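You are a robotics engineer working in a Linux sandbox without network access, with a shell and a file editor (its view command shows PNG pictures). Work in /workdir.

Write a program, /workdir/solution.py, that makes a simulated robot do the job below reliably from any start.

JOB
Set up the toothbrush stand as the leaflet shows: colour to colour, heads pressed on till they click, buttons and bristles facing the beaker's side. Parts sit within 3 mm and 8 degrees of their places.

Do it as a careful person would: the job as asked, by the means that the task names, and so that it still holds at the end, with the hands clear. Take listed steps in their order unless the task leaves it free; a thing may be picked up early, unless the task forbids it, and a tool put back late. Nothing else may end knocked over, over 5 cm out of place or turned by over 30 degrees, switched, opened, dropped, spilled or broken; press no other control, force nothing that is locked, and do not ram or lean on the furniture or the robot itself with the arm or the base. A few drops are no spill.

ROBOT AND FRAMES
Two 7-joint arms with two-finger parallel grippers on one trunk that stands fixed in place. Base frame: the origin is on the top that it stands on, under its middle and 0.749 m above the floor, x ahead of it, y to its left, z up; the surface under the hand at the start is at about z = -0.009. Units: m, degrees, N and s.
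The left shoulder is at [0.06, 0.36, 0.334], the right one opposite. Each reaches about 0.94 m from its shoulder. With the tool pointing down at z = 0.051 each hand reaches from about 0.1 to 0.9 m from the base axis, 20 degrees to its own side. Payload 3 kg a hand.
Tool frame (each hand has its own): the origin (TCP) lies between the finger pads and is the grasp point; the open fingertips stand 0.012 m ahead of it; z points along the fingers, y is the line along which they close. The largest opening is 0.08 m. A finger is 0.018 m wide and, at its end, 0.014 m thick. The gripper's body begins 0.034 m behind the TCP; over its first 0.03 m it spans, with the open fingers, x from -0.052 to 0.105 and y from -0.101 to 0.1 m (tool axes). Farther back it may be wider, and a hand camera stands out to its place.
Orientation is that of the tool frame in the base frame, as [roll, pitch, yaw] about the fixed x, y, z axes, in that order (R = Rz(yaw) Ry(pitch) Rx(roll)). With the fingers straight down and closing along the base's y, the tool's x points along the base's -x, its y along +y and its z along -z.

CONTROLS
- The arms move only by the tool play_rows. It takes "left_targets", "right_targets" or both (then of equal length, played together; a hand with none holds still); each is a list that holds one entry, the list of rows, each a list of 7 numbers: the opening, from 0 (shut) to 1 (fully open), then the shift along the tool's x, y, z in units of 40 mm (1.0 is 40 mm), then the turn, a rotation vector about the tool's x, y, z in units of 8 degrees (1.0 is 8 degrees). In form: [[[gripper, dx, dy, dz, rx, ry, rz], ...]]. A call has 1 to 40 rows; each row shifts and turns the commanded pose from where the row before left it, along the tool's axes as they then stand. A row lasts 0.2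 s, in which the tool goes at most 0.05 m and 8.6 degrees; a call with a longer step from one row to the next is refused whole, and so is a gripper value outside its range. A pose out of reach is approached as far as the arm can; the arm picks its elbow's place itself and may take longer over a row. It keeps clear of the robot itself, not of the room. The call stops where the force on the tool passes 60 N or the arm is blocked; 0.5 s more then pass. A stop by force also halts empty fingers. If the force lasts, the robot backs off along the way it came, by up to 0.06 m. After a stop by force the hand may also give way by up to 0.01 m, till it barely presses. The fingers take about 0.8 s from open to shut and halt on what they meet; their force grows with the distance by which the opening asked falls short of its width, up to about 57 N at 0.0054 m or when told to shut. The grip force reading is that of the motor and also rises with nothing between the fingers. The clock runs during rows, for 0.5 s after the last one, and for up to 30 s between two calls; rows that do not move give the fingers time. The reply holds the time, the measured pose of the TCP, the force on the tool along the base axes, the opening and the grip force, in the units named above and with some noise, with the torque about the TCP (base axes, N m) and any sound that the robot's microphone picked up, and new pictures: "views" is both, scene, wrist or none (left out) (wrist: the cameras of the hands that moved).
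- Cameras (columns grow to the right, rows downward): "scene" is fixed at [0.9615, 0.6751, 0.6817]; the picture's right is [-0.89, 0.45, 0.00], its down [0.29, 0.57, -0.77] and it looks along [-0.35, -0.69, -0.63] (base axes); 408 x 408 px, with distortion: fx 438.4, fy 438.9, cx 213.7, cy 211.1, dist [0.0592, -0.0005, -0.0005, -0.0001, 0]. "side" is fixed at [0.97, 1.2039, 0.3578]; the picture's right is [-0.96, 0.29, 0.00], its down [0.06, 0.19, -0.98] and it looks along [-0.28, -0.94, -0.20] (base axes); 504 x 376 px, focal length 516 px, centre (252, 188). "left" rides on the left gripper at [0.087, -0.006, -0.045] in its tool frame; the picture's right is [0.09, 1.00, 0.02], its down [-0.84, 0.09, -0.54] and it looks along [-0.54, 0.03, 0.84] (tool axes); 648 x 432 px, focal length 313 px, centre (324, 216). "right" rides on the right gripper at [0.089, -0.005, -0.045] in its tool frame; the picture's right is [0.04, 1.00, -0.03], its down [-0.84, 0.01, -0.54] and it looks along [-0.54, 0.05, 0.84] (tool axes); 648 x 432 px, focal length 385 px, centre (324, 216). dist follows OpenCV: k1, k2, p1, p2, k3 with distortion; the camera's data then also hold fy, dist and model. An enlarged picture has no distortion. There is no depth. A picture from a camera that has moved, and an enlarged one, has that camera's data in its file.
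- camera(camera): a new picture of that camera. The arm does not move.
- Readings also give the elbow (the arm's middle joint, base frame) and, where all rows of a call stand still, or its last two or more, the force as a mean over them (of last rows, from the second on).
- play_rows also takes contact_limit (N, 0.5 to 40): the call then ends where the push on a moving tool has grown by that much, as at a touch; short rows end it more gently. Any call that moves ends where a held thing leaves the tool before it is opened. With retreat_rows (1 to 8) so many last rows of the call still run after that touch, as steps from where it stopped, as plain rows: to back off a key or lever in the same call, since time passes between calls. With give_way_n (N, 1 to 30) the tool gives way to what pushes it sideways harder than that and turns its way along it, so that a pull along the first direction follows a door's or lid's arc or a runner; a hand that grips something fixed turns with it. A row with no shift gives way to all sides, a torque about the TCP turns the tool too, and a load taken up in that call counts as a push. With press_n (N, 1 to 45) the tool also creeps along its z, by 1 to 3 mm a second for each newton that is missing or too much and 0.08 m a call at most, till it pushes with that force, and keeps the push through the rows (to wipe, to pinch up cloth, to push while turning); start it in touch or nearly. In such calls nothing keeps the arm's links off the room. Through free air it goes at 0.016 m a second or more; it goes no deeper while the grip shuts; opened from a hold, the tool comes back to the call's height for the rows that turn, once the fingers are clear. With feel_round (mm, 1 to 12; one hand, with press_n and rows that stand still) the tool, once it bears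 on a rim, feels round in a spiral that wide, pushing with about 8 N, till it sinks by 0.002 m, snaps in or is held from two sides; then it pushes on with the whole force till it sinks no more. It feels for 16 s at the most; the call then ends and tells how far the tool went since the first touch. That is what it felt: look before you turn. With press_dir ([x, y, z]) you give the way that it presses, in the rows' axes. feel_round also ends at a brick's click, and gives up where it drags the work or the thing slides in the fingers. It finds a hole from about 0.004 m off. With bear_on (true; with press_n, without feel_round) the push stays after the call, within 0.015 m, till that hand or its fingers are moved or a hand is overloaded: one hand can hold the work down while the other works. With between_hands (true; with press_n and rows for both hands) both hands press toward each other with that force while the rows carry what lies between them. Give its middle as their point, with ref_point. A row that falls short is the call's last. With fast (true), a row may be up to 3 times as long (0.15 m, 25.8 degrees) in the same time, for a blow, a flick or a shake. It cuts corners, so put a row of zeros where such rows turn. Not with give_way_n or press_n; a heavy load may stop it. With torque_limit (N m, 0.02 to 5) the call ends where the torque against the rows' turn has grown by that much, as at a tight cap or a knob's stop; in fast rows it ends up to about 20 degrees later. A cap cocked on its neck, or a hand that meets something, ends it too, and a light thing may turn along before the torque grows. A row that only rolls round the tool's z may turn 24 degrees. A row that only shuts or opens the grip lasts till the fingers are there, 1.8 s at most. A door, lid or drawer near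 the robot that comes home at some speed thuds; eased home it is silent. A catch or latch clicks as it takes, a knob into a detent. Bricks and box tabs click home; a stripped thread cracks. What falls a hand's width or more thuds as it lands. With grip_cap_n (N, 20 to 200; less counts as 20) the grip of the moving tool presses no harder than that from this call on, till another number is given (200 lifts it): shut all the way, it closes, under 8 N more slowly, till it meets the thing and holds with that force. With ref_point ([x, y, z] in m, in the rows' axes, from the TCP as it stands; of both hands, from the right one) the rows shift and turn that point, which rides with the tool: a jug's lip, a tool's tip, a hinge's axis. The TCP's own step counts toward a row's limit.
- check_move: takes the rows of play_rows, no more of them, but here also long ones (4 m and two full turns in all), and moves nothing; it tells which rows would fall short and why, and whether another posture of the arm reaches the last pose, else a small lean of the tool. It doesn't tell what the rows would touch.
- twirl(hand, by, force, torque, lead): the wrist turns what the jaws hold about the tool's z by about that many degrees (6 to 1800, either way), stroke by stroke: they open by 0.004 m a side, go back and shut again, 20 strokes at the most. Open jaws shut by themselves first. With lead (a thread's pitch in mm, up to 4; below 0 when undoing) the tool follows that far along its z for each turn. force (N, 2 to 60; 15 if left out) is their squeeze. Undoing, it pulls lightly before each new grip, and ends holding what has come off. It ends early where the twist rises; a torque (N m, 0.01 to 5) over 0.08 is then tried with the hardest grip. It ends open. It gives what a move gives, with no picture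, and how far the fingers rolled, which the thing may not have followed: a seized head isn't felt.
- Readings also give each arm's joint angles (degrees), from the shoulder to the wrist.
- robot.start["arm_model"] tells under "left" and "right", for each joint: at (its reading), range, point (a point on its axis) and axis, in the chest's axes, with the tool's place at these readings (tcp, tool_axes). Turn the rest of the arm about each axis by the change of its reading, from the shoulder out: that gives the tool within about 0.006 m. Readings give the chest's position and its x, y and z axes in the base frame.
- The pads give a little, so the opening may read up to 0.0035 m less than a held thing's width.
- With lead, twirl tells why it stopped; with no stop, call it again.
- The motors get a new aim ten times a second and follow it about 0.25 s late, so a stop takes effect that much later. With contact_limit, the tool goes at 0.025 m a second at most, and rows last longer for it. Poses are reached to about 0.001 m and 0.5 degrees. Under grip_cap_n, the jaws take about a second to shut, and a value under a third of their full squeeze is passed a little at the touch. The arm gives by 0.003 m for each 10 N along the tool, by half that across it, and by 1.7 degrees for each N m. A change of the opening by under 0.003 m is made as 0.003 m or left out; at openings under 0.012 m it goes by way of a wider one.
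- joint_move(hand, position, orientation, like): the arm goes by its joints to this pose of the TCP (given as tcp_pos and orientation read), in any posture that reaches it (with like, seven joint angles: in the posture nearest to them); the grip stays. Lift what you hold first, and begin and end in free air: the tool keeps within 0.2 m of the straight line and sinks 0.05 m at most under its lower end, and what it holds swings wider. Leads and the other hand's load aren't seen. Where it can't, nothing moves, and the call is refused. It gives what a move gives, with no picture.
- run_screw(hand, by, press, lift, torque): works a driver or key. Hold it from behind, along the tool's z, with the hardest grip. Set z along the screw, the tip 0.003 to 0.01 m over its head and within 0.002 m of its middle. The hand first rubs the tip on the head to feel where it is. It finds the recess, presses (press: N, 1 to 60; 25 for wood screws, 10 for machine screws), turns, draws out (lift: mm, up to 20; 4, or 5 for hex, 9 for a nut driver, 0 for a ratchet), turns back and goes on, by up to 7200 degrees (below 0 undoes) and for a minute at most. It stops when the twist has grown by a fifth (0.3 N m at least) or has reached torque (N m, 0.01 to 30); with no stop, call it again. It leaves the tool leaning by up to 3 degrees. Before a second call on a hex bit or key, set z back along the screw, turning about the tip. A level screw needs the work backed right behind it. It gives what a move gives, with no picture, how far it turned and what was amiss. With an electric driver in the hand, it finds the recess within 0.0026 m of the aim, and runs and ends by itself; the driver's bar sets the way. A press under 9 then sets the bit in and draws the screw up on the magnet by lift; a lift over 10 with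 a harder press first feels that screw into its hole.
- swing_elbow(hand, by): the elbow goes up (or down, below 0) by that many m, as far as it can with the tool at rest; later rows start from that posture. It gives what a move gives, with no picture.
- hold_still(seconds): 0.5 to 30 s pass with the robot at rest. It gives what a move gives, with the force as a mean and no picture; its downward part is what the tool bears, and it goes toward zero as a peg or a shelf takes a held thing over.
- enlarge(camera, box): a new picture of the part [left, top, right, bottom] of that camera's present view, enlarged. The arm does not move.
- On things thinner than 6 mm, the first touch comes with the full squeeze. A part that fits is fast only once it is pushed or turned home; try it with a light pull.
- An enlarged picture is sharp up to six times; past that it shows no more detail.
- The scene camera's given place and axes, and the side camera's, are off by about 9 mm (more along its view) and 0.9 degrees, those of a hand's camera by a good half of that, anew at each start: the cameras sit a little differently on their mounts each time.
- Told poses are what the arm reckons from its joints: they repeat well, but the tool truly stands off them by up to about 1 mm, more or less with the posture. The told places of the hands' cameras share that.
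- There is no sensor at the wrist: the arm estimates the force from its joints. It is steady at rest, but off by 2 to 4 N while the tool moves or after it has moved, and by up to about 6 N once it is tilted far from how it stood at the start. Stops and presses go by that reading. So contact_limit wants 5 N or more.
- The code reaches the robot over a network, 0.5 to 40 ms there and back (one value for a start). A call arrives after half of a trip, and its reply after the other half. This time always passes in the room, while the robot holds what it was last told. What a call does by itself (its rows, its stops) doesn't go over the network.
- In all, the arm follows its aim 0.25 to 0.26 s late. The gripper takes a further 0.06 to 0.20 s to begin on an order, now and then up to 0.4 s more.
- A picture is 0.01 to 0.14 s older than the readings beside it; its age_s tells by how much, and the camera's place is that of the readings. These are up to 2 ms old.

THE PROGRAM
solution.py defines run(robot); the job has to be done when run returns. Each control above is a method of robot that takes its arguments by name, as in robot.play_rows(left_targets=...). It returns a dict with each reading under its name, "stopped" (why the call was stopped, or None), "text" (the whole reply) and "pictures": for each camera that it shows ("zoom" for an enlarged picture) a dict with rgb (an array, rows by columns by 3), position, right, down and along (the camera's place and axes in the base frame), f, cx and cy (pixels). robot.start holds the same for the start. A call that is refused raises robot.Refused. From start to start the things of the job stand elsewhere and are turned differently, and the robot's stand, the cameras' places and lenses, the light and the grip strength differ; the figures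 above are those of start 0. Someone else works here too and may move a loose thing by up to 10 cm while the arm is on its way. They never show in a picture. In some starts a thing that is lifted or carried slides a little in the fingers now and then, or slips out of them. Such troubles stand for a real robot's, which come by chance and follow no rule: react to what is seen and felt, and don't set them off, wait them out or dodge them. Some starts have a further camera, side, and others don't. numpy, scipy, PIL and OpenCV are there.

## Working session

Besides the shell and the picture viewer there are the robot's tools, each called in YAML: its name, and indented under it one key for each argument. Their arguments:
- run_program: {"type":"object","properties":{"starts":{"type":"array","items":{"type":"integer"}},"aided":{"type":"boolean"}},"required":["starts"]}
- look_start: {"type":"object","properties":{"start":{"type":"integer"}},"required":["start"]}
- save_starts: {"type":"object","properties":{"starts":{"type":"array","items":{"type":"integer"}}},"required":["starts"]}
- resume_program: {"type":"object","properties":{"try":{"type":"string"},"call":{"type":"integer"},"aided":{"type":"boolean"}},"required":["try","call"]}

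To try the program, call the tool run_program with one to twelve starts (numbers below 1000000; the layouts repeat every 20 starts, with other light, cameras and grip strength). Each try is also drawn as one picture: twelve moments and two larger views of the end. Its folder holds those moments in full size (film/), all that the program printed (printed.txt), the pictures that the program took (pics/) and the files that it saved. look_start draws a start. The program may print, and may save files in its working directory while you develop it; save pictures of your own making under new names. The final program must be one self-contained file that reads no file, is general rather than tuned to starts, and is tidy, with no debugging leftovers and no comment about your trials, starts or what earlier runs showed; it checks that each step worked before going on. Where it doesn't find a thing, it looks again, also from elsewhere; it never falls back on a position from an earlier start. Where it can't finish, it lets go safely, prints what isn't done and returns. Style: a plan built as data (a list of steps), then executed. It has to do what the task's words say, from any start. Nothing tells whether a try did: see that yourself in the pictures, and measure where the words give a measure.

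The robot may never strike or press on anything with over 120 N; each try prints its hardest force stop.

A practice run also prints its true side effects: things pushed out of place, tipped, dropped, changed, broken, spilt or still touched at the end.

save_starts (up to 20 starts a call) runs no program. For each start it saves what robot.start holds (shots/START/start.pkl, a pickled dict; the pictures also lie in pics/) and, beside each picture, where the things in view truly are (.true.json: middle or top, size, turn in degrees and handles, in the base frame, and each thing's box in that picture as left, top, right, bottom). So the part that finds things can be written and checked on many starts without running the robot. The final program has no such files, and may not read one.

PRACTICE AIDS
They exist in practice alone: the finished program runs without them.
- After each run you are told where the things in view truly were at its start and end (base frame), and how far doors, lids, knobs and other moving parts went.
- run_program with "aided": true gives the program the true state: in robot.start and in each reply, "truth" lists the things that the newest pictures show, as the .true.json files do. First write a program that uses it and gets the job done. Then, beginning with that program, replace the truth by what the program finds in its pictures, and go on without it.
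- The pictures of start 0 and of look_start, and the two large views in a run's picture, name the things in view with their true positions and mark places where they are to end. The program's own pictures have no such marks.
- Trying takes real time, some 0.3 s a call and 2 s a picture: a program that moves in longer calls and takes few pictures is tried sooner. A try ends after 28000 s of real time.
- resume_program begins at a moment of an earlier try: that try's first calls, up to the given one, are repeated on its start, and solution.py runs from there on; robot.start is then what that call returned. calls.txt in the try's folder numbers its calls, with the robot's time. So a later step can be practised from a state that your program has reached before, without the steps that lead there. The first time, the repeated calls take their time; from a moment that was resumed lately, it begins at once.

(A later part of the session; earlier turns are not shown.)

```bash
cd /workdir && ls && wc -l src/*.py && cat src/60_job.py
```

```text
build.sh
dev
last.sh
lay.py
lg.sh
mont.py
pics
runs
shots
sm.sh
solution.py
src
start0
v
vl.py
    88 src/00_head.py
   194 src/10_shapes.py
    14 src/15_body.py
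   203 src/20_vision.py
   115 src/30_search.py
   349 src/35_scene.py
   188 src/40_hand.py
   242 src/50_plan.py
   613 src/60_job.py
  2006 total


# ---------------------------------------------------------------- the job

Step = namedtuple("Step", "action kind colour", defaults=(None, None))

PLAN = ([Step("measure_stand"), Step("survey")]
        + [Step("fit", "handle", colour) for colour in COLOURS] + [Step("inspect", "handle")]
        + [Step("fit", "ring", colour) for colour in COLOURS]
        + [Step("fit", "head", colour) for colour in COLOURS]
        + [Step("fit", "beaker"), Step("fit", "tube"), Step("inspect")])
ATTEMPTS = 12

# Viewpoints: the bearing from the arm's own direction, the dip below the level and the distance.
STAND_VIEWS = ((80, 55, 0.34), (20, 85, 0.5), (-50, 50, 0.42), (-110, 55, 0.34), (0, 62, 0.28))
SEARCH_VIEWS = ((-165, 58, 0.42), (-80, 58, 0.42), (70, 58, 0.42), (-5, 70, 0.42))


class Job:
    """Carries out the plan's steps."""

    def __init__(self, robot):
        self.hands = [Hand(robot, "left"), Hand(robot, "right")]
        self.parts = {(step.kind, step.colour): Part(step.kind, step.colour) for step in PLAN if step.action == "fit"}
        self.scene = self.planner = self.attempted = None
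        self.troubles = Setback, robot.Refused, np.linalg.LinAlgError
        self.finished, self.clicked, self.attempts = set(), set(), Counter()
        self.overviews, self.searches = [], 0

    # Moving about

    def route(self, hand, target):
        if self.planner:
            return self.planner.route(hand, target)
        level = max(hand.aim[2, 3], target[2, 3], 0.3)
        return [shift(z=level - pose[2, 3]) @ pose for pose in (hand.aim, target)] + [target]

    def travel(self, hand, target):
        if not hand.load and abs(hand.joints[2]) > 100 or not hand.reaches(*self.route(hand, target)):
            note("detour", hand.joints)
            self.park(hand)
        hand.move(*self.route(hand, target))

    def park(self, hand):
        """Takes the hand up and to its side, with the arm in an easy posture."""
        place = shift(0.45, 0.47 * hand.side, 0.43) @ TOOL_DOWN
        if distance(hand.aim[:3, 3], place[:3, 3]) < 0.01:
            return
        route = self.route(hand, place)
        if hand.reaches(*route):
            hand.move(*route)
        else:
            with suppress(Setback):
                hand.move(shift(z=max(0.3 - hand.aim[2, 3], 0)) @ hand.aim)
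        if distance(hand.aim[:3, 3], place[:3, 3]) > 0.01 or np.abs(hand.joints[[2, 4]]).max() > 45:
            note("unwind", hand.joints)
            hand.unwind(place)

    def use(self, hand):
        """Makes room for one hand to work."""
        for other in self.hands:
            if other is not hand:
                self.park(other)

    def reaches(self, hand, route):
        self.use(hand)
        return hand.reaches(*route)

    def nearest_hand(self, place):
        return min(self.hands, key=lambda hand: abs(distance(hand.shoulder[:2], place[:2]) - 0.45))

    def face(self, hand, target, bearing, dip, reach):
        """Points the camera at a target from about that side, as far as the arm finds it easy."""
        changes = grid(range(-180, 180, 15), (-15, -8, 0, 8, 15), (0, 0.06, 0.12))
        poses = np.array([hand.facing(target, reach + r, bearing + b, dip + d) for b, d, r in changes])
        cost = np.abs(changes) @ (1 / 40, 1 / 15, 10) + 3 * hand.strain(poses) ** 2 + 50 * (poses[:, 2, 3] < 0.2)
        if self.planner:
            cost += 50 * (self.planner.arm_gaps(hand, poses) < 0.02)
        if not hand.load:
            hand.opening = FULL_OPENING
        for pose in poses[np.argsort(cost)[:40]]:
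            clear = not self.scene or gaps(pose[None], self.scene.things(hand.load), self.planner.boxes(hand))[0] > 0.03
            route = clear and self.route(hand, pose)
            if route and hand.reaches(*route):
                return hand.move(*route)
        raise Setback(f"the {hand.name} arm finds no viewpoint")

    def look_round(self, hand, target, viewpoints, *framing):
        self.use(hand)
        views = []
        for bearing, dip, reach in viewpoints:
            self.face(hand, target, heading(target - hand.shoulder) + bearing * hand.side, dip, reach)
            views.append(hand.picture(*framing))
        return views

    # Finding things

    def measure_stand(self, step, attempt):
        """Finds the stand, and uses it to learn the parts' size and how the cameras sit."""
        self.overviews = []
        for hand in self.hands:
            place = np.array([0.46 + 0.05 * (attempt % 3 - (attempt > 0)), 0.24 * hand.side, 0])
            self.travel(hand, hand.facing(place, 0.56, -12 * attempt * hand.side, 82))
            self.overviews.append(hand.picture())
        found = find_stand(self.overviews, 0.022)
        if not found:
            raise Setback("the stand is not in sight")
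        (stand, scale), sightings, touches = found, [], []
        for hand in self.hands:
            viewpoints = [(bearing + 7 * attempt, dip, reach) for bearing, dip, reach in STAND_VIEWS]
            views = self.look_round(hand, stand[:3, 3], viewpoints, carry(stand, border(*STAND_HALF) * scale), 0.02)
            sightings.append(sight_stand(views, stand, scale))
            if len(sightings[-1]) < 4:
                raise Setback("the stand is not seen clearly")
            stand, scale, _ = calibrate(sightings, touches, stand, scale)
            spot = shift(*carry(stand, np.array([25, 5, 0]) * scale) + FINGERTIP * UP) @ TOOL_DOWN
            touches.append(self.touch(hand, spot))
            hand.opening = FULL_OPENING
            hand.move(shift(z=0.05) @ spot)
            sightings[-1] += sight_stand([hand.picture()], stand, scale)
            hand.move(shift(z=0.2) @ spot)
        stand, scale, corrections = calibrate(sightings, touches, stand, scale)
        well = carry(stand, (circle(10, -8) + (*WELLS["beaker"][:2], 0)) * scale)
        for hand, correction, triples, overview in zip(self.hands, corrections, sightings, self.overviews):
            hand.tune(correction, [overview] + [triple[0] for triple in triples], well)
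        self.scene = Scene(self.parts, stand, scale, [triple[0] for triple in sum(sightings, [])] + self.overviews)
        self.scene.find_leaflet(self.overviews)
        self.scene.find_trays(self.overviews)
        self.scene.find_table(self.overviews)
        self.planner = Planner(self.scene, self.hands, self.reaches)

    def touch(self, hand, pose):
        """The height at which the fingertips meet a surface, which is expected at that pose."""
        hand.opening = SHUT
        hand.move(shift(z=0.2) @ pose, shift(z=0.01) @ pose)
        for _ in range(3):
            if 0 < hand.feel(shift(z=-0.012) @ pose, 0.002) < 0.016:
                height = hand.pose[2, 3] - FINGERTIP
                hand.move(shift(z=0.01) @ pose)
                return height
        raise Setback("the stand's top is not felt where it was seen")

    def search(self, place, thorough):
        """Looks at a place from four sides, a little differently each time."""
        hand = self.nearest_hand(place)
        target = np.r_[place[:2], self.scene.table + 0.03]
        self.searches += thorough
        viewpoints = [(bearing + wrap(35 * self.searches, 90), dip, reach) for bearing, dip, reach in SEARCH_VIEWS]
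        views = self.look_round(hand, target, viewpoints)
        if not thorough:
            self.overviews += views
            self.scene.find_leaflet(self.overviews)
            self.scene.find_table(self.overviews)
        self.scene.find_trays(views)
        showing = [view for view in views if view.shows(view.project(carry(self.scene.stand, self.scene.top))).mean() > 0.7]
        if len(showing) > 1:
            self.scene.follow_stand(showing)
        self.scene.search(views, target, hand.picture, thorough)

    def look_for_stand(self, hand):
        if not self.scene.follow_stand(self.look_round(hand, self.scene.stand[:3, 3], SEARCH_VIEWS)):
            raise Setback("the stand is not in sight")

    def survey(self, step, attempt):
        """Looks over both sides of the stand, and then for whatever is still missing."""
        for side in (-1, 1):
            beside = carry(self.scene.stand, (0, 0.28 * side, 0))
            trays = [tray[:3, 3] for tray in self.scene.trays if distance(tray[:3, 3], beside) < 0.22]
            self.search((trays + [beside])[0], attempt > 0)
        self.overviews = []
        missing = [part for part in self.parts.values() if part.pose is None]
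        if missing:
            self.look_for(*missing)

    def look_for(self, *parts):
        """Searches where the parts were last seen, then all over the table; returns whether they were found."""
        places = [carry(self.scene.stand, (0, y, 0)) for y in (0.3, -0.3, 0)]
        last = parts[0].last
        for place in places if last is None else [last] + sorted(places, key=lambda place: distance(place, last)):
            self.search(place, True)
            if all(part.pose is not None for part in parts):
                return True
        for (kind, colour), part in self.parts.items():
            self.attempts[Step("fit", kind, colour)] += ATTEMPTS // 3 * (part.pose is None)
        return False

    def look_at(self, hand, part, spread):
        """Measures a part from where the hand is; returns the view."""
        view = hand.picture(self.scene.skin(part), 0.012)
        self.scene.cover([view], part)
        pose, share = self.scene.measure(part, part.pose, [view], spread, 0.002, 8)
        likeness = self.scene.likeness(part, pose, [view])
        note("look", part, "%.2f %.2f" % (share, likeness), (pose[:3, 3] - part.pose[:3, 3]) * 1e3, turn_of(inverse(part.pose) @ pose))
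        if share < 0.5 or likeness < 0.1:
            part.lose()
            raise Setback(f"the {part} is not where it was")
        part.pose = pose
        return view

    # Handling

    def approach(self, grasp, goals, raking=False):
        """Brings the hand close to a part after a last look at it; returns the grasp that then seems best."""
        hand, part = grasp.hand, grasp.part
        self.use(hand)
        lean = 4 if part.tilt() > 3 or part.kind == "ring" else 0.5
        for _ in range(3):
            hand.opening, self.attempted = grasp.opening, part.pose @ grasp.hold
            self.travel(hand, self.attempted @ shift(z=-HOVER))
            view = self.look_at(hand, part, [0.002, 0.002, 0.001, lean, lean, 6 if SYMMETRY[part.kind] > 90 else 0.01])
            self.scene.settle(part, view)
            grasp = self.planner.grasp(part, goals, [hand], raking=raking)
            if not grasp:
                raise Setback(f"there is no room to take the {part}")
            hand.opening, pose = grasp.opening, part.pose @ grasp.hold
            if turns_between(pose, hand.aim) < 10:
                break
        else:
            self.travel(hand, pose @ shift(z=-HOVER))
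        note("pick", part, hand.name, "%.1f" % grasp.cost, pose[:3, 3] * 1e3, "lean %.0f" % angle_between(-pose[:3, 2], UP), "turn %.0f" % heading(grasp.hold[:3, 0]), "open %.1f" % (grasp.opening * 1e3))
        hand.move(pose @ shift(z=-HOVER), pose @ shift(z=-0.045), step=0.008)
        return grasp

    def pick(self, grasp, goals):
        """Takes hold of a part."""
        _, hand, part, hold, opening = self.approach(grasp, goals)
        pose, caught = part.pose @ hold, self.scene.caught(part)
        short = hand.feel(pose, 0.005)
        if short > 2.5 * MM and hand.feel(pose) > 2.5 * MM:
            hand.move(pose @ shift(z=-HOVER), step=0.015)
            part.lose()
            raise Setback(f"something is in the way of the {part}")
        if caught:
            hand.feel(shift(z=-0.012) @ pose, 0.002)
        elif short:
            hand.move(hand.aim @ shift(z=-MM))
        stopped = hand.set_jaws(0, grip_cap_n=SQUEEZE[part.kind])
        hand.load, hand.held, hand.release, hand.clicked = part, inverse(hand.pose) @ part.pose, opening, False
        hand.held = shift(y=-(hand.held @ hold)[1, 3]) @ hand.held
        excess = hand.width - self.planner.thickness(part, inverse(hold))
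        note("gripped %.1f of %.1f" % (hand.width * 1e3, (hand.width - excess) * 1e3), "%.1f" % (short * 1e3), stopped or "")
        if stopped or not -4.8 < excess / MM < (0.4 if part.kind == "ring" and not caught else 2.2):
            self.let_go(hand)
            part.lose()
            raise Setback(f"the fingers do not hold the {part} alone")

    def rake(self, ring):
        """Draws a ring into the open with the corner of a fingertip."""
        goals = self.planner.open_ground(ring)
        grasp = self.planner.grasp(ring, goals, raking=True)
        if not grasp:
            ring.lose()
            raise Setback(f"there is no way to reach the {ring}")
        _, hand, _, hold, _ = self.approach(grasp, goals, raking=True)
        hand.move(shift(z=0.012) @ ring.pose @ hold, shift(z=0.006) @ ring.pose @ hold, step=0.006)
        hand.feel(shift(z=-0.003) @ ring.pose @ hold, 0.001)
        way = shift(*goals[0, :2, 3] - ring.pose[:2, 3])
        hand.edge(shift(z=0.5 * MM) @ hand.aim, way @ shift(z=0.5 * MM) @ hand.aim)
        hand.move(hand.aim, shift(z=0.012) @ hand.aim, hand.aim @ shift(z=-HOVER), step=0.006)
        ring.pose = way @ ring.pose
        self.scene.settle(ring, self.look_at(hand, ring, [0.003, 0.003, 0.001, 2, 2, 0.01]))

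    def lift(self, hand):
        if self.scene.caught(hand.load):
            self.lever(hand)
        hand.move(shift(z=0.03) @ hand.aim, step=0.01)

    def lever(self, hand):
        """Eases the held ring off a tray's rim, stroke by stroke, while a fingertip keeps the tray down.

        The ring is free once that fingertip, set down farther out, lands on the rim: the tray has not come along.
        """
        ring, outward = hand.load, -TRIAL_SHIFT * self.scene.inward(self.scene.middle(hand.load))
        stroke = self.planner.levering(ring, hand.aim)
        for _ in range(10):
            hand.press(12, stroke)
            note("levered", hand.pose[:3, 3] * 1e3, hand.force, hand.reply[f"{hand.name}_wrist_torque"], hand.width)
            levered = hand.pose
            hand.ease()
            over, beside = shift(z=0.012) @ levered, shift(*outward) @ shift(z=0.012) @ levered
            hand.edge(over, beside)
            free = all(hand.feel(shift(z=-depth) @ beside, 0.002) for depth in (0.009, 0.01))
            note("  trial", free, hand.pose[2, 3] - levered[2, 3], hand.width)
            if hand.width < 0.015:
                break
            if free:
                return
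            hand.edge(beside, over, shift(z=0.001) @ levered)
            hand.set_jaws(hand.release)
< truncated lines 317-339 >
... key=lambda swing: fits[swing][1] - abs(swing) / 400)]
        change = inverse(hand.pose) @ pose @ inverse(hand.held)
        note("in hand %.2f" % share, change[:3, 3] * 1e3, turn_of(change), "w %.1f" % (hand.width * 1e3))
        if share < 0.4:
            raise Setback(f"the {part} is not seen in the fingers")
        part.pose, hand.held = pose, inverse(hand.pose) @ pose
        return view

    def look_at_seat(self, hand, shaken=False):
        """Measures the held part and, in the same view, the stand or handle that is to take it; returns whether that is seen."""
        part, scene = hand.load, self.scene
        mouth = carry(scene.seat(part), circle(0.02 if part.kind in STATIONS else 0.05, -0.015))
        view = self.look_in_hand(hand, mouth, shaken=shaken)
        if part.kind in STATIONS:
            handle = self.parts["handle", part.colour]
            scene.cover([view], handle)
            pose, share = scene.fit(handle, handle.pose, [view], [0.001, 0.001, 0.0004, 0.1, 0.1, 0.1], 0.002, 4)
            note("  handle %.2f" % share, (pose[:3, 3] - handle.pose[:3, 3]) * 1e3)
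            handle.pose = pose if share > 0.45 else handle.pose
        else:
            view.hide(scene.things())
            pose, share = fit_stand(view, scene.stand, scene.scale, [0.001, 0.001, 1e-5, 1e-3, 1e-3, 0.2], 0.002, 0)
            note("  stand %.2f" % share, (pose[:3, 3] - scene.stand[:3, 3]) * 1e3)
            scene.stand = pose if share > 0.45 else scene.stand
        return share > 0.45

    def carry_to_seat(self, hand, height):
        """Brings the held part over its seat and looks at both; returns the turn about its axis with which it is to go in."""
        part = hand.load
        for first in (True, False, False):
            cost, goal = self.planner.goal(hand, part, inverse(hand.held), hand.release, self.planner.seats(part))
            if cost > BARRED + 15:
                break
            spin = inverse(self.scene.seat(part)) @ goal
            self.travel(hand, shift(z=height) @ goal @ inverse(hand.held))
            if not self.look_at_seat(hand) and first:
                self.look_for_stand(hand)
            elif turns_between(goal @ inverse(hand.held), hand.aim) < 10:
                return spin
        raise Setback(f"the {part} has shifted in the fingers")

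    def lower_into_seat(self, hand):
        """Lines the held part up with its seat and lowers it till it rests there."""
        part, scene = hand.load, self.scene
        travel = (SHAFT_TOP - STATIONS[part.kind] if part.kind in STATIONS else DEPTHS[part.kind]) * scene.scale
        entered = travel - 3 * MM if part.kind == "head" else 2.5 * MM
        spin = self.carry_to_seat(hand, travel + 0.02)

        def over(height, aside=(0, 0)):
            return shift(*aside, height) @ scene.seat(part) @ spin @ inverse(hand.held)

        for aside in MM * np.array([(0, 0), (0, 0), (1.5, 0), (-1.5, 0), (0, 1.5), (0, -1.5)]):
            hand.move(over(travel + 0.016, aside), over(travel + 0.005, aside), step=0.005)
            for _ in range(2):
                hand.feel(over(-0.008, aside))
                offset = inverse(scene.seat(part)) @ hand.pose @ hand.held
                note("  lowered", offset[:3, 3] * 1e3, hand.force)
                if offset[2, 3] < entered:
                    return
            hand.move(over(travel + 0.02), step=0.006)
            self.look_at_seat(hand, shaken=True)
        raise Setback(f"the {part} does not go into its place")

    def straighten(self, hand):
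        """Turns a held head, and with it the handle that it is on, till both face the right way equally well."""
        head, handle = hand.load, self.parts["handle", hand.load.colour]
        back = turn(z=-(self.spin(head, head.pose) + self.spin(handle, handle.pose)) / 2)
        hand.edge(head.pose @ back @ inverse(head.pose) @ hand.aim)
        handle.pose = handle.pose @ back

    def press_home(self, hand):
        """Presses a head on, harder and harder till it clicks."""
        hand.clicked |= hand.load in self.clicked
        for force, rows in ((20, 11), (33, 9), (45, 13)):
            if not hand.clicked:
                hand.press(force, [hand.aim] * rows)
        for _ in range(3):
            sunk = (hand.pose @ hand.held - self.scene.seat(hand.load))[2, 3] < -3 * MM
            if not hand.clicked and not sunk and hand.force[2] < 52:
                hand.play(hand.path([hand.aim @ shift(z=0.002)] * 3, 0.001))
        note("  pressed", hand.force[2], hand.clicked, (inverse(self.scene.seat(hand.load)) @ hand.pose @ hand.held)[:3, 3] * 1e3)
        if hand.clicked:
            self.clicked.add(hand.load)
        hand.ease()

    def set_down(self, hand, lying=False):
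        """Stands or lays the held part on a bare place of the table."""
        part = hand.load
        part.pose = hand.pose @ hand.held
        goal = self.planner.goal(hand, part, inverse(hand.held), hand.release, self.planner.spots(part, lying))[1]
        if goal is None:
            raise Setback(f"there is no room to set the {part} down")
        self.travel(hand, shift(z=0.04) @ goal @ inverse(hand.held))
        with suppress(Setback):
            self.look_in_hand(hand, shaken=True)
            hand.move(shift(z=0.035) @ goal @ inverse(hand.held), step=0.008)
        for _ in range(2):
            hand.feel(shift(z=goal[2, 3] - (hand.aim @ hand.held)[2, 3] - 0.008) @ hand.aim, 0.0025)
            if (hand.pose @ hand.held - goal)[2, 3] < 1.5 * MM:
                break
        if part.kind == "head" and hand.held[2, 2] < -0.98:
            # Loosened fingers slide down the neck first, lest the brush hang on one of them.
            hand.set_jaws(0.0125)
            hand.edge(*[hand.aim @ shift(z=0.003)] * 2)
            hand.held = shift(z=-0.003) @ hand.held
        self.let_go(hand)

    def spin(self, part, pose):
        """By how much a part in that pose is turned from the way it is to face."""
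        period = SYMMETRY[part.kind]
        return wrap(heading((inverse(self.scene.stand) @ pose)[:3, 0]), period) if period > 90 else 0.0

    def sits(self, part, pose):
        """Whether a part in that pose is down in its seat, which then centres it, and faces the right way."""
        offset, spin = inverse(self.scene.seat(part)) @ pose, self.spin(part, pose)
        tilt = angle_between(pose[:3, 2], UP)
        note("sits", part, offset[:3, 3] * 1e3, "%.1f %.1f" % (spin, tilt))
        return np.hypot(*offset[:2, 3]) < 8 * MM and -6 < offset[2, 3] / MM < 3.5 and abs(spin) < 6 and tilt < 6

    # The steps

    def fit(self, step, attempt):
        """Puts a part in its place."""
        part = self.parts[step.kind, step.colour]
        if any(hand.load for hand in self.hands):
            raise Setback("a hand is not free")
        if part.kind == "head":
            self.choose_head(part)
        if part.pose is None and not self.look_for(part):
            raise Setback(f"the {part} is not found")
        if part.kind != "head" and self.sits(part, part.pose):
            part.seated = True
            return
        ready = not (part.lying() and part.kind in STATIONS or self.scene.caught(part))
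        grasp = ready and self.planner.grasp(part, self.planner.seats(part))
        if not grasp:
            self.make_ready(part)
            return
        hand, on_shaft = grasp.hand, self.on_shaft(part, part)
        self.pick(grasp, self.planner.seats(part))
        if on_shaft:
            self.straighten(hand)
        else:
            self.lift(hand)
            self.lower_into_seat(hand)
        if part.kind == "head":
            self.press_home(hand)
        self.let_go(hand)
        part.pose = upright(part.pose)
        if part in self.clicked:
            part.pose[2, 3] = self.scene.seat(part)[2, 3]
        self.look_at(hand, part, [0.001, 0.001, 0.002, 0.5, 0.5, 4])
        if part.kind == "head" and not (on_shaft or part in self.clicked):
            raise Setback(f"the {part} has not clicked")
        if not self.sits(part, part.pose):
            raise Setback(f"the {part} does not sit right")
        part.seated = True

    def on_shaft(self, head, part):
        """Whether a head is already on the shaft that is to take that part."""
        return head.kind == "head" and distance(head.pose[:3, 3], self.scene.seat(part)[:3, 3]) < 0.03

    def choose_head(self, part):
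        """The heads are all alike: makes the easiest one this step's part."""
        def effort(head):
            grasp = not head.lying() and self.planner.grasp(head, self.planner.seats(part))
            return not self.on_shaft(head, part), grasp.cost if grasp else np.inf, head.tilt()

        loose = [other for other in self.scene.known() if other.kind == "head" and not other.seated and other not in self.clicked]
        if loose and part not in self.clicked:
            part.swap(min(loose, key=effort))

    def make_ready(self, part):
        """Stands a lying part up or turns it so that this can be done, or takes away a neighbour that is in the way."""
        candidates = [part]
        for other in candidates:
            if self.planner.cornered(other):
                self.rake(other)
                return
            for lying in (False, True)[:1 + other.lying()]:
                spots = self.planner.spots(other, lying)
                grasp = self.planner.grasp(other, spots)
                if grasp:
                    note("setting aside", other, lying)
                    unsure = other.lying() or self.scene.caught(other)
                    self.pick(grasp, spots)
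                    self.lift(grasp.hand)
                    self.set_down(grasp.hand, lying)
                    if unsure:
                        other.lose()
                        self.look_for(other)
                    else:
                        self.look_at(grasp.hand, other, [0.002, 0.002, 0.001, 2, 2, 8])
                    return
            candidates += [one for one in self.planner.blockers(other, spots) if one not in candidates]
        part.lose()
        raise Setback(f"there is no way to take the {part}")

    def inspect(self, step, attempt):
        """Looks at the stand from the front and checks the parts that have been put in."""
        scene = self.scene
        target = scene.on_stand((-20, 0, 70))
        hand = self.nearest_hand(target)
        self.use(hand)
        seated = [part for part in scene.known() if part.seated]
        views = []
        for bearing in (150, 210):
            self.face(hand, target, heading(scene.stand[:3, 0]) + bearing, 48, 0.3)
            views.append(hand.picture(np.concatenate([scene.on_stand(border(*STAND_HALF)), *map(scene.skin, seated)]), 0.01))
        if not scene.follow_stand(views):
            self.look_for_stand(hand)
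            raise Setback("the stand was moved")
        for part in seated:
            scene.cover(views, part)
            showing = scene.shown(part, part.pose, views)
            if not showing or scene.carries(part):
                continue
            pose, share = scene.measure(part, part.pose, showing, [0.002, 0.002, 0.002, 1, 1, 8], 0.003, 3)
            seen = share > 0.4 and scene.likeness(part, pose, showing) > 0.1
            note("inspect", part, "%.2f %.2f" % (share, scene.likeness(part, pose, showing)), len(showing), self.sits(part, pose))
            if seen and self.sits(part, pose):
                continue
            part.pose, part.seated = pose, False
            if part.kind in STATIONS and self.parts["head", part.colour] in seated:
                self.attempts[Step("fit", part.kind, part.colour)] = ATTEMPTS
            elif not seen:
                part.lose()
        if not all(part.seated for part in seated):
            raise Setback("a part is out of place")

    def recover(self, hand):
        """Lifts a hand clear, and sets down what it still holds."""
        part = hand.load
        if part:
            part.pose = hand.pose @ hand.held
            hand.set_jaws(0)
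            slid = [shift(z=z) @ hand.held for z in np.arange(0, 0.05, 0.002)]
            fitting = [held for held in slid if abs(self.planner.thickness(part, held) - MM - hand.width) < 3.5 * MM]
            hand.held = (fitting + slid)[0]
            if hand.empty():
                hand.load = None
                part.lose()
        if hand.aim[2, 3] < 0.22:
            hand.move(shift(z=HOVER) @ hand.aim, step=0.015)
        if hand.load:
            self.set_down(hand, part.lying())
            part.lose()

    def done(self, step):
        return self.parts[step.kind, step.colour].seated if step.action == "fit" else step in self.finished

    def possible(self, step):
        before = {"ring": "handle", "head": "ring"}.get(step.kind)
        ready = step is PLAN[0] or self.scene and (not before or self.parts[before, step.colour].seated)
        return ready and self.attempts[step] < ATTEMPTS

    def effort(self, step):
        """How hard a step looks among those for the other colours."""
        part = self.parts.get((step.kind, step.colour))
        if step.action != "fit" or step.kind not in ("handle", "ring") or part.pose is None:
            return 0
        return max(self.planner.holds(part)[0].min(), 1) + self.attempts[step] + 3 * self.scene.caught(part)

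    def execute(self, plan):
        """Works through the steps in their order, the easiest colour first; returns those that could not be done."""
        while True:
            open_steps = [step for step in plan if not self.done(step)]
            possible = list(filter(self.possible, open_steps))
            if not possible:
                return open_steps
            step = min((step for step in possible if step[:2] == possible[0][:2]), key=self.effort)
            note("STEP", *step, self.attempts[step], self.hands[0].reply["clock"], self.hands[1].reply["clock"])
            self.attempted = None
            try:
                getattr(self, step.action)(step, self.attempts[step])
                self.finished.add(step)
            except self.troubles as setback:
                print(f"Setback: {setback}.")
                note("SETBACK", setback)
                if self.attempted is not None:
                    self.planner.failed.append(self.attempted)
                for hand in self.hands:
                    with suppress(*self.troubles):
                        self.recover(hand)
            self.attempts[step] += 1

    def finish(self):
        """Leaves both hands empty and clear of the work."""
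        for hand in self.hands:
            for action in (self.recover, self.recover, self.park):
                with suppress(*self.troubles):
                    action(hand)


def run(robot):
    job = Job(robot)
    undone = job.execute(PLAN)
    job.finish()
    for step in undone:
        print("Not done:", *filter(None, step))
    if not undone:
        print("The toothbrush stand is set up.")
```

```bash
cd /workdir && cat src/40_hand.py
```

```text
# ---------------------------------------------------------------- arms

TOOL_DOWN = frame(axes=np.diag([-1.0, 1.0, -1.0]))
FULL_OPENING, SHUT = 0.08, 0.004
FINGERTIP = 0.012


class Hand:
    """One arm with its gripper and camera."""

    def __init__(self, robot, name):
        self.robot, self.name = robot, name
        self.side = 1 if name == "left" else -1
        self.shoulder = np.add(robot.start["chest position"], robot.start["arm_model"][name]["point"][0])
        self.clicked = False
        self.read(robot.start)
        self.aim, self.opening = self.pose, self.width
        picture = robot.start["pictures"].get(name) or robot.camera(camera=name)["pictures"][name]
        first = View(picture)
        self.mount, self.f, self.size = inverse(self.pose) @ first.told, first.f, first.size
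        self.correction, self.balance = np.eye(4), np.ones(3)
        self.load = self.held = self.release = None

    def read(self, reply):
        def own(key):
            return np.array(reply[f"{self.name}_{key}"])

        self.reply = reply
        self.pose = frame(own("tcp_pos"), Rotation.from_euler("xyz", own("orientation"), degrees=True).as_matrix())
        self.force, self.width, self.joints = own("force"), float(own("width")), own("joint angles")
        self.clicked |= any(sound in (reply.get("heard") or "") for sound in ("snap", "click"))

    def empty(self):
        return self.width < 2.5 * MM

    def posture(self, poses):
        """For tool poses, with the elbow up: the wrist's place, the forearm's direction, the wrist's bend and roll."""
        x, z, tip = (poses[..., :3, i] for i in (0, 2, 3))
        forearm = unit((tip - self.shoulder) * (1, 1, 0)) - 0.3 * UP
        for _ in range(6):
            outward = unit(forearm - z * (forearm * z).sum(-1, keepdims=True))
            wrist = tip - 0.207 * z - 0.088 * outward - self.shoulder
            span = np.clip(np.linalg.norm(wrist, axis=-1, keepdims=True), 0.1, 0.719)
            at_wrist = np.arccos((span ** 2 + 0.3928 ** 2 - 0.3266 ** 2) / (2 * span * 0.3928))
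            rise = np.arcsin(unit(wrist)[..., 2:]) - at_wrist - np.radians(12.1)
            forearm = unit(wrist * (1, 1, 0)) * np.cos(rise) + UP * np.sin(rise)
        bend = np.degrees(np.arctan2((forearm * outward).sum(-1), (forearm * z).sum(-1)))
        roll = np.arctan2((np.cross(outward, x) * z).sum(-1), -(outward * x).sum(-1))
        return wrist + self.shoulder, forearm, bend, wrap(self.side * np.degrees(roll) + 45) - 45

    def strain(self, poses):
        """0 for easy poses, about 1 where the arm comes to the end of its reach or of a joint."""
        wrist, _, bend, roll = self.posture(poses)
        span = np.linalg.norm(wrist - self.shoulder, axis=-1)
        near = distance(poses[..., :2, 3] - 0.207 * poses[..., :2, 2], self.shoulder[:2])
        return np.max([0 * span, (span - 0.62) / 0.08, (0.3 - span) / 0.09, (20 - bend) / 45,
                       (np.abs(roll + 45) - 120) / 35, (0.35 - near) / 0.075], 0)

    def path(self, targets, step=0.045, swing=8.0):
        """Poses in short steps along straight lines through the targets, rolling the way the wrist has room."""
        poses, roll = [self.aim], self.joints[6]
        for target in targets:
            start = poses[-1]
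            change = inverse(start) @ target
            lean = unit(np.cross(UP, change[:3, 2])) * angle_between(UP, change[:3, 2])
            new_roll = self.posture(target)[3]
            expected = self.side * (roll - new_roll)
            twist = turn_of(turn(*-lean) @ change)[2]
            if abs(twist) > 10:
                twist = expected + wrap(twist - expected)
            count = int(max(np.linalg.norm(change[:3, 3]) / step, np.hypot(np.linalg.norm(lean), twist) / swing)) + 1
            poses += [start @ shift(*t * change[:3, 3]) @ turn(*t * lean) @ turn(z=t * twist)
                      for t in np.arange(1, count + 1) / count]
            roll = new_roll
        return poses

    def rows(self, poses):
        changes = [inverse(a) @ b for a, b in zip(poses, poses[1:])]
        grip = np.clip(self.opening / FULL_OPENING, 0, 1)
        rows = [np.r_[grip, c[:3, 3] / 0.04, turn_of(c) / 8].tolist() for c in changes]
        return {f"{self.name}_targets": [rows]}

    def reaches(self, *targets):
        poses = self.path(targets, 0.1, 25)
        try:
            reply = self.robot.check_move(**self.rows(poses[:-1:len(poses) // 40 + 1] + poses[-1:]))
        except self.robot.Refused:
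            return False
        return "fall short" not in reply["text"]

    def play(self, poses, **options):
        """Follows the poses; returns why the arm stopped early, if it did."""
        for first in range(0, len(poses) - 1, 40):
            batch = poses[first:first + 41]
            try:
                self.read(self.robot.play_rows(**self.rows(batch), **options))
            except self.robot.Refused as refusal:
                raise Setback(f"the {self.name} arm refused a move: {refusal}") from refusal
            self.aim = self.pose if self.reply["stopped"] else batch[-1]
            if self.reply["stopped"]:
                return self.reply["stopped"]
        return None

    def move(self, *targets, step=0.045):
        """Moves through free air and comes to rest."""
        for _ in range(3):
            stopped = self.play(self.path(targets + targets[-1:] * 2, step))
            if stopped:
                raise Setback(f"the {self.name} arm {stopped}")
            if self.load and self.empty():
                raise Setback(f"the {self.load} has slipped out")
            miss = inverse(self.aim) @ self.pose
            if np.linalg.norm(miss[:3, 3]) < 3 * MM and np.linalg.norm(turn_of(miss)) < 1.5:
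                self.aim = self.aim @ nudge(0.3 * np.r_[miss[:3, 3], turn_of(miss)])
                return
            note("resync", miss[:3, 3] * 1e3, turn_of(miss), self.joints)
            self.aim, targets = self.pose, targets[-1:]
            if np.linalg.norm(miss[:3, 3]) > 0.04:
                break
        raise Setback(f"the {self.name} arm fell short")

    def edge(self, *targets):
        """Moves slowly, for where the hand may be in touch with something."""
        self.play(self.path(targets, 0.002, 1.5))

    def unwind(self, target):
        """Goes to the target by the joints, in a posture like the one at the start."""
        orientation = Rotation.from_matrix(target[:3, :3]).as_euler("xyz", degrees=True)
        self.read(self.robot.joint_move(hand=self.name, position=target[:3, 3].tolist(), orientation=orientation.tolist(),
                                        like=list(self.robot.start[f"{self.name}_joint angles"])))
        self.aim = self.pose

    def feel(self, target, step=0.003):
        """Moves straight toward the target till something is met; returns how far short of it that was."""
        start = self.aim
        way = unit(target[:3, 3] - start[:3, 3])
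        if not self.play(self.path([target], step), contact_limit=6.5):
            return 0.0
        short = (target[:3, 3] - self.pose[:3, 3]) @ way
        self.aim = shift(*-short * way) @ target
        return short

    def press(self, force, poses):
        """Pushes along the fingers with a force while following the poses."""
        self.play(poses, press_n=force)
        self.aim = self.aim @ shift(z=(inverse(self.aim) @ self.pose)[2, 3])

    def ease(self):
        self.press(2, [self.aim] * 9)

    def set_jaws(self, opening, **options):
        self.opening = opening
        return self.play([self.aim] * 3, **options)

    def tune(self, correction, views, white):
        """Adopts the camera's true mounting, and balances its colours on points of the stand that its views show."""
        for view in views:
            view.pose = view.told @ correction
        colour = colour_at(views, white) / STAND_TINT
        self.correction, self.balance = correction, self.balance * colour[1] / colour
        for view in views:
            view.balance = self.balance

    def camera_pose(self, pose=None):
        return (self.pose if pose is None else pose) @ self.mount @ self.correction

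    def facing(self, target, distance, bearing, dip):
        """The tool pose from which the camera looks at the target along a bearing, dipping below the level."""
        eye = self.camera_pose(np.eye(4))
        pose = turn(z=bearing) @ turn(y=dip - 90 + angle_between(eye[:3, 2], UP)) @ TOOL_DOWN
        return shift(*target - carry(pose @ eye, (0, 0, distance))) @ pose

    def picture(self, points=None, margin=0.0):
        """A picture enlarged so that it just holds the points and a margin round them."""
        low, span = np.zeros(2), self.size
        if points is not None:
            seen = carry(inverse(self.camera_pose()), np.reshape(points, (-1, 3)))
            depth = np.maximum(seen[:, 2:], 0.02)
            pixels = self.size / 2 + self.f * seen[:, :2] / depth
            first = np.clip((pixels - self.f * margin / depth).min(0), 0, self.size)
            last = np.clip((pixels + self.f * margin / depth).max(0), 0, self.size)
            span = np.ceil(self.size * max(1 / 6, *(last - first) / self.size))
            low = np.clip(np.round((first + last - span) / 2), 0, self.size - span)
        reply = self.robot.enlarge(camera=self.name, box=[int(v) for v in (*low, *low + span)])
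        fingers = [carry(self.pose, corners_of(box + [[-MM], [MM]])) for box in hand_boxes(self.width)[:6]]
        return View(reply["pictures"]["zoom"], self.correction, fingers, self.balance)
```

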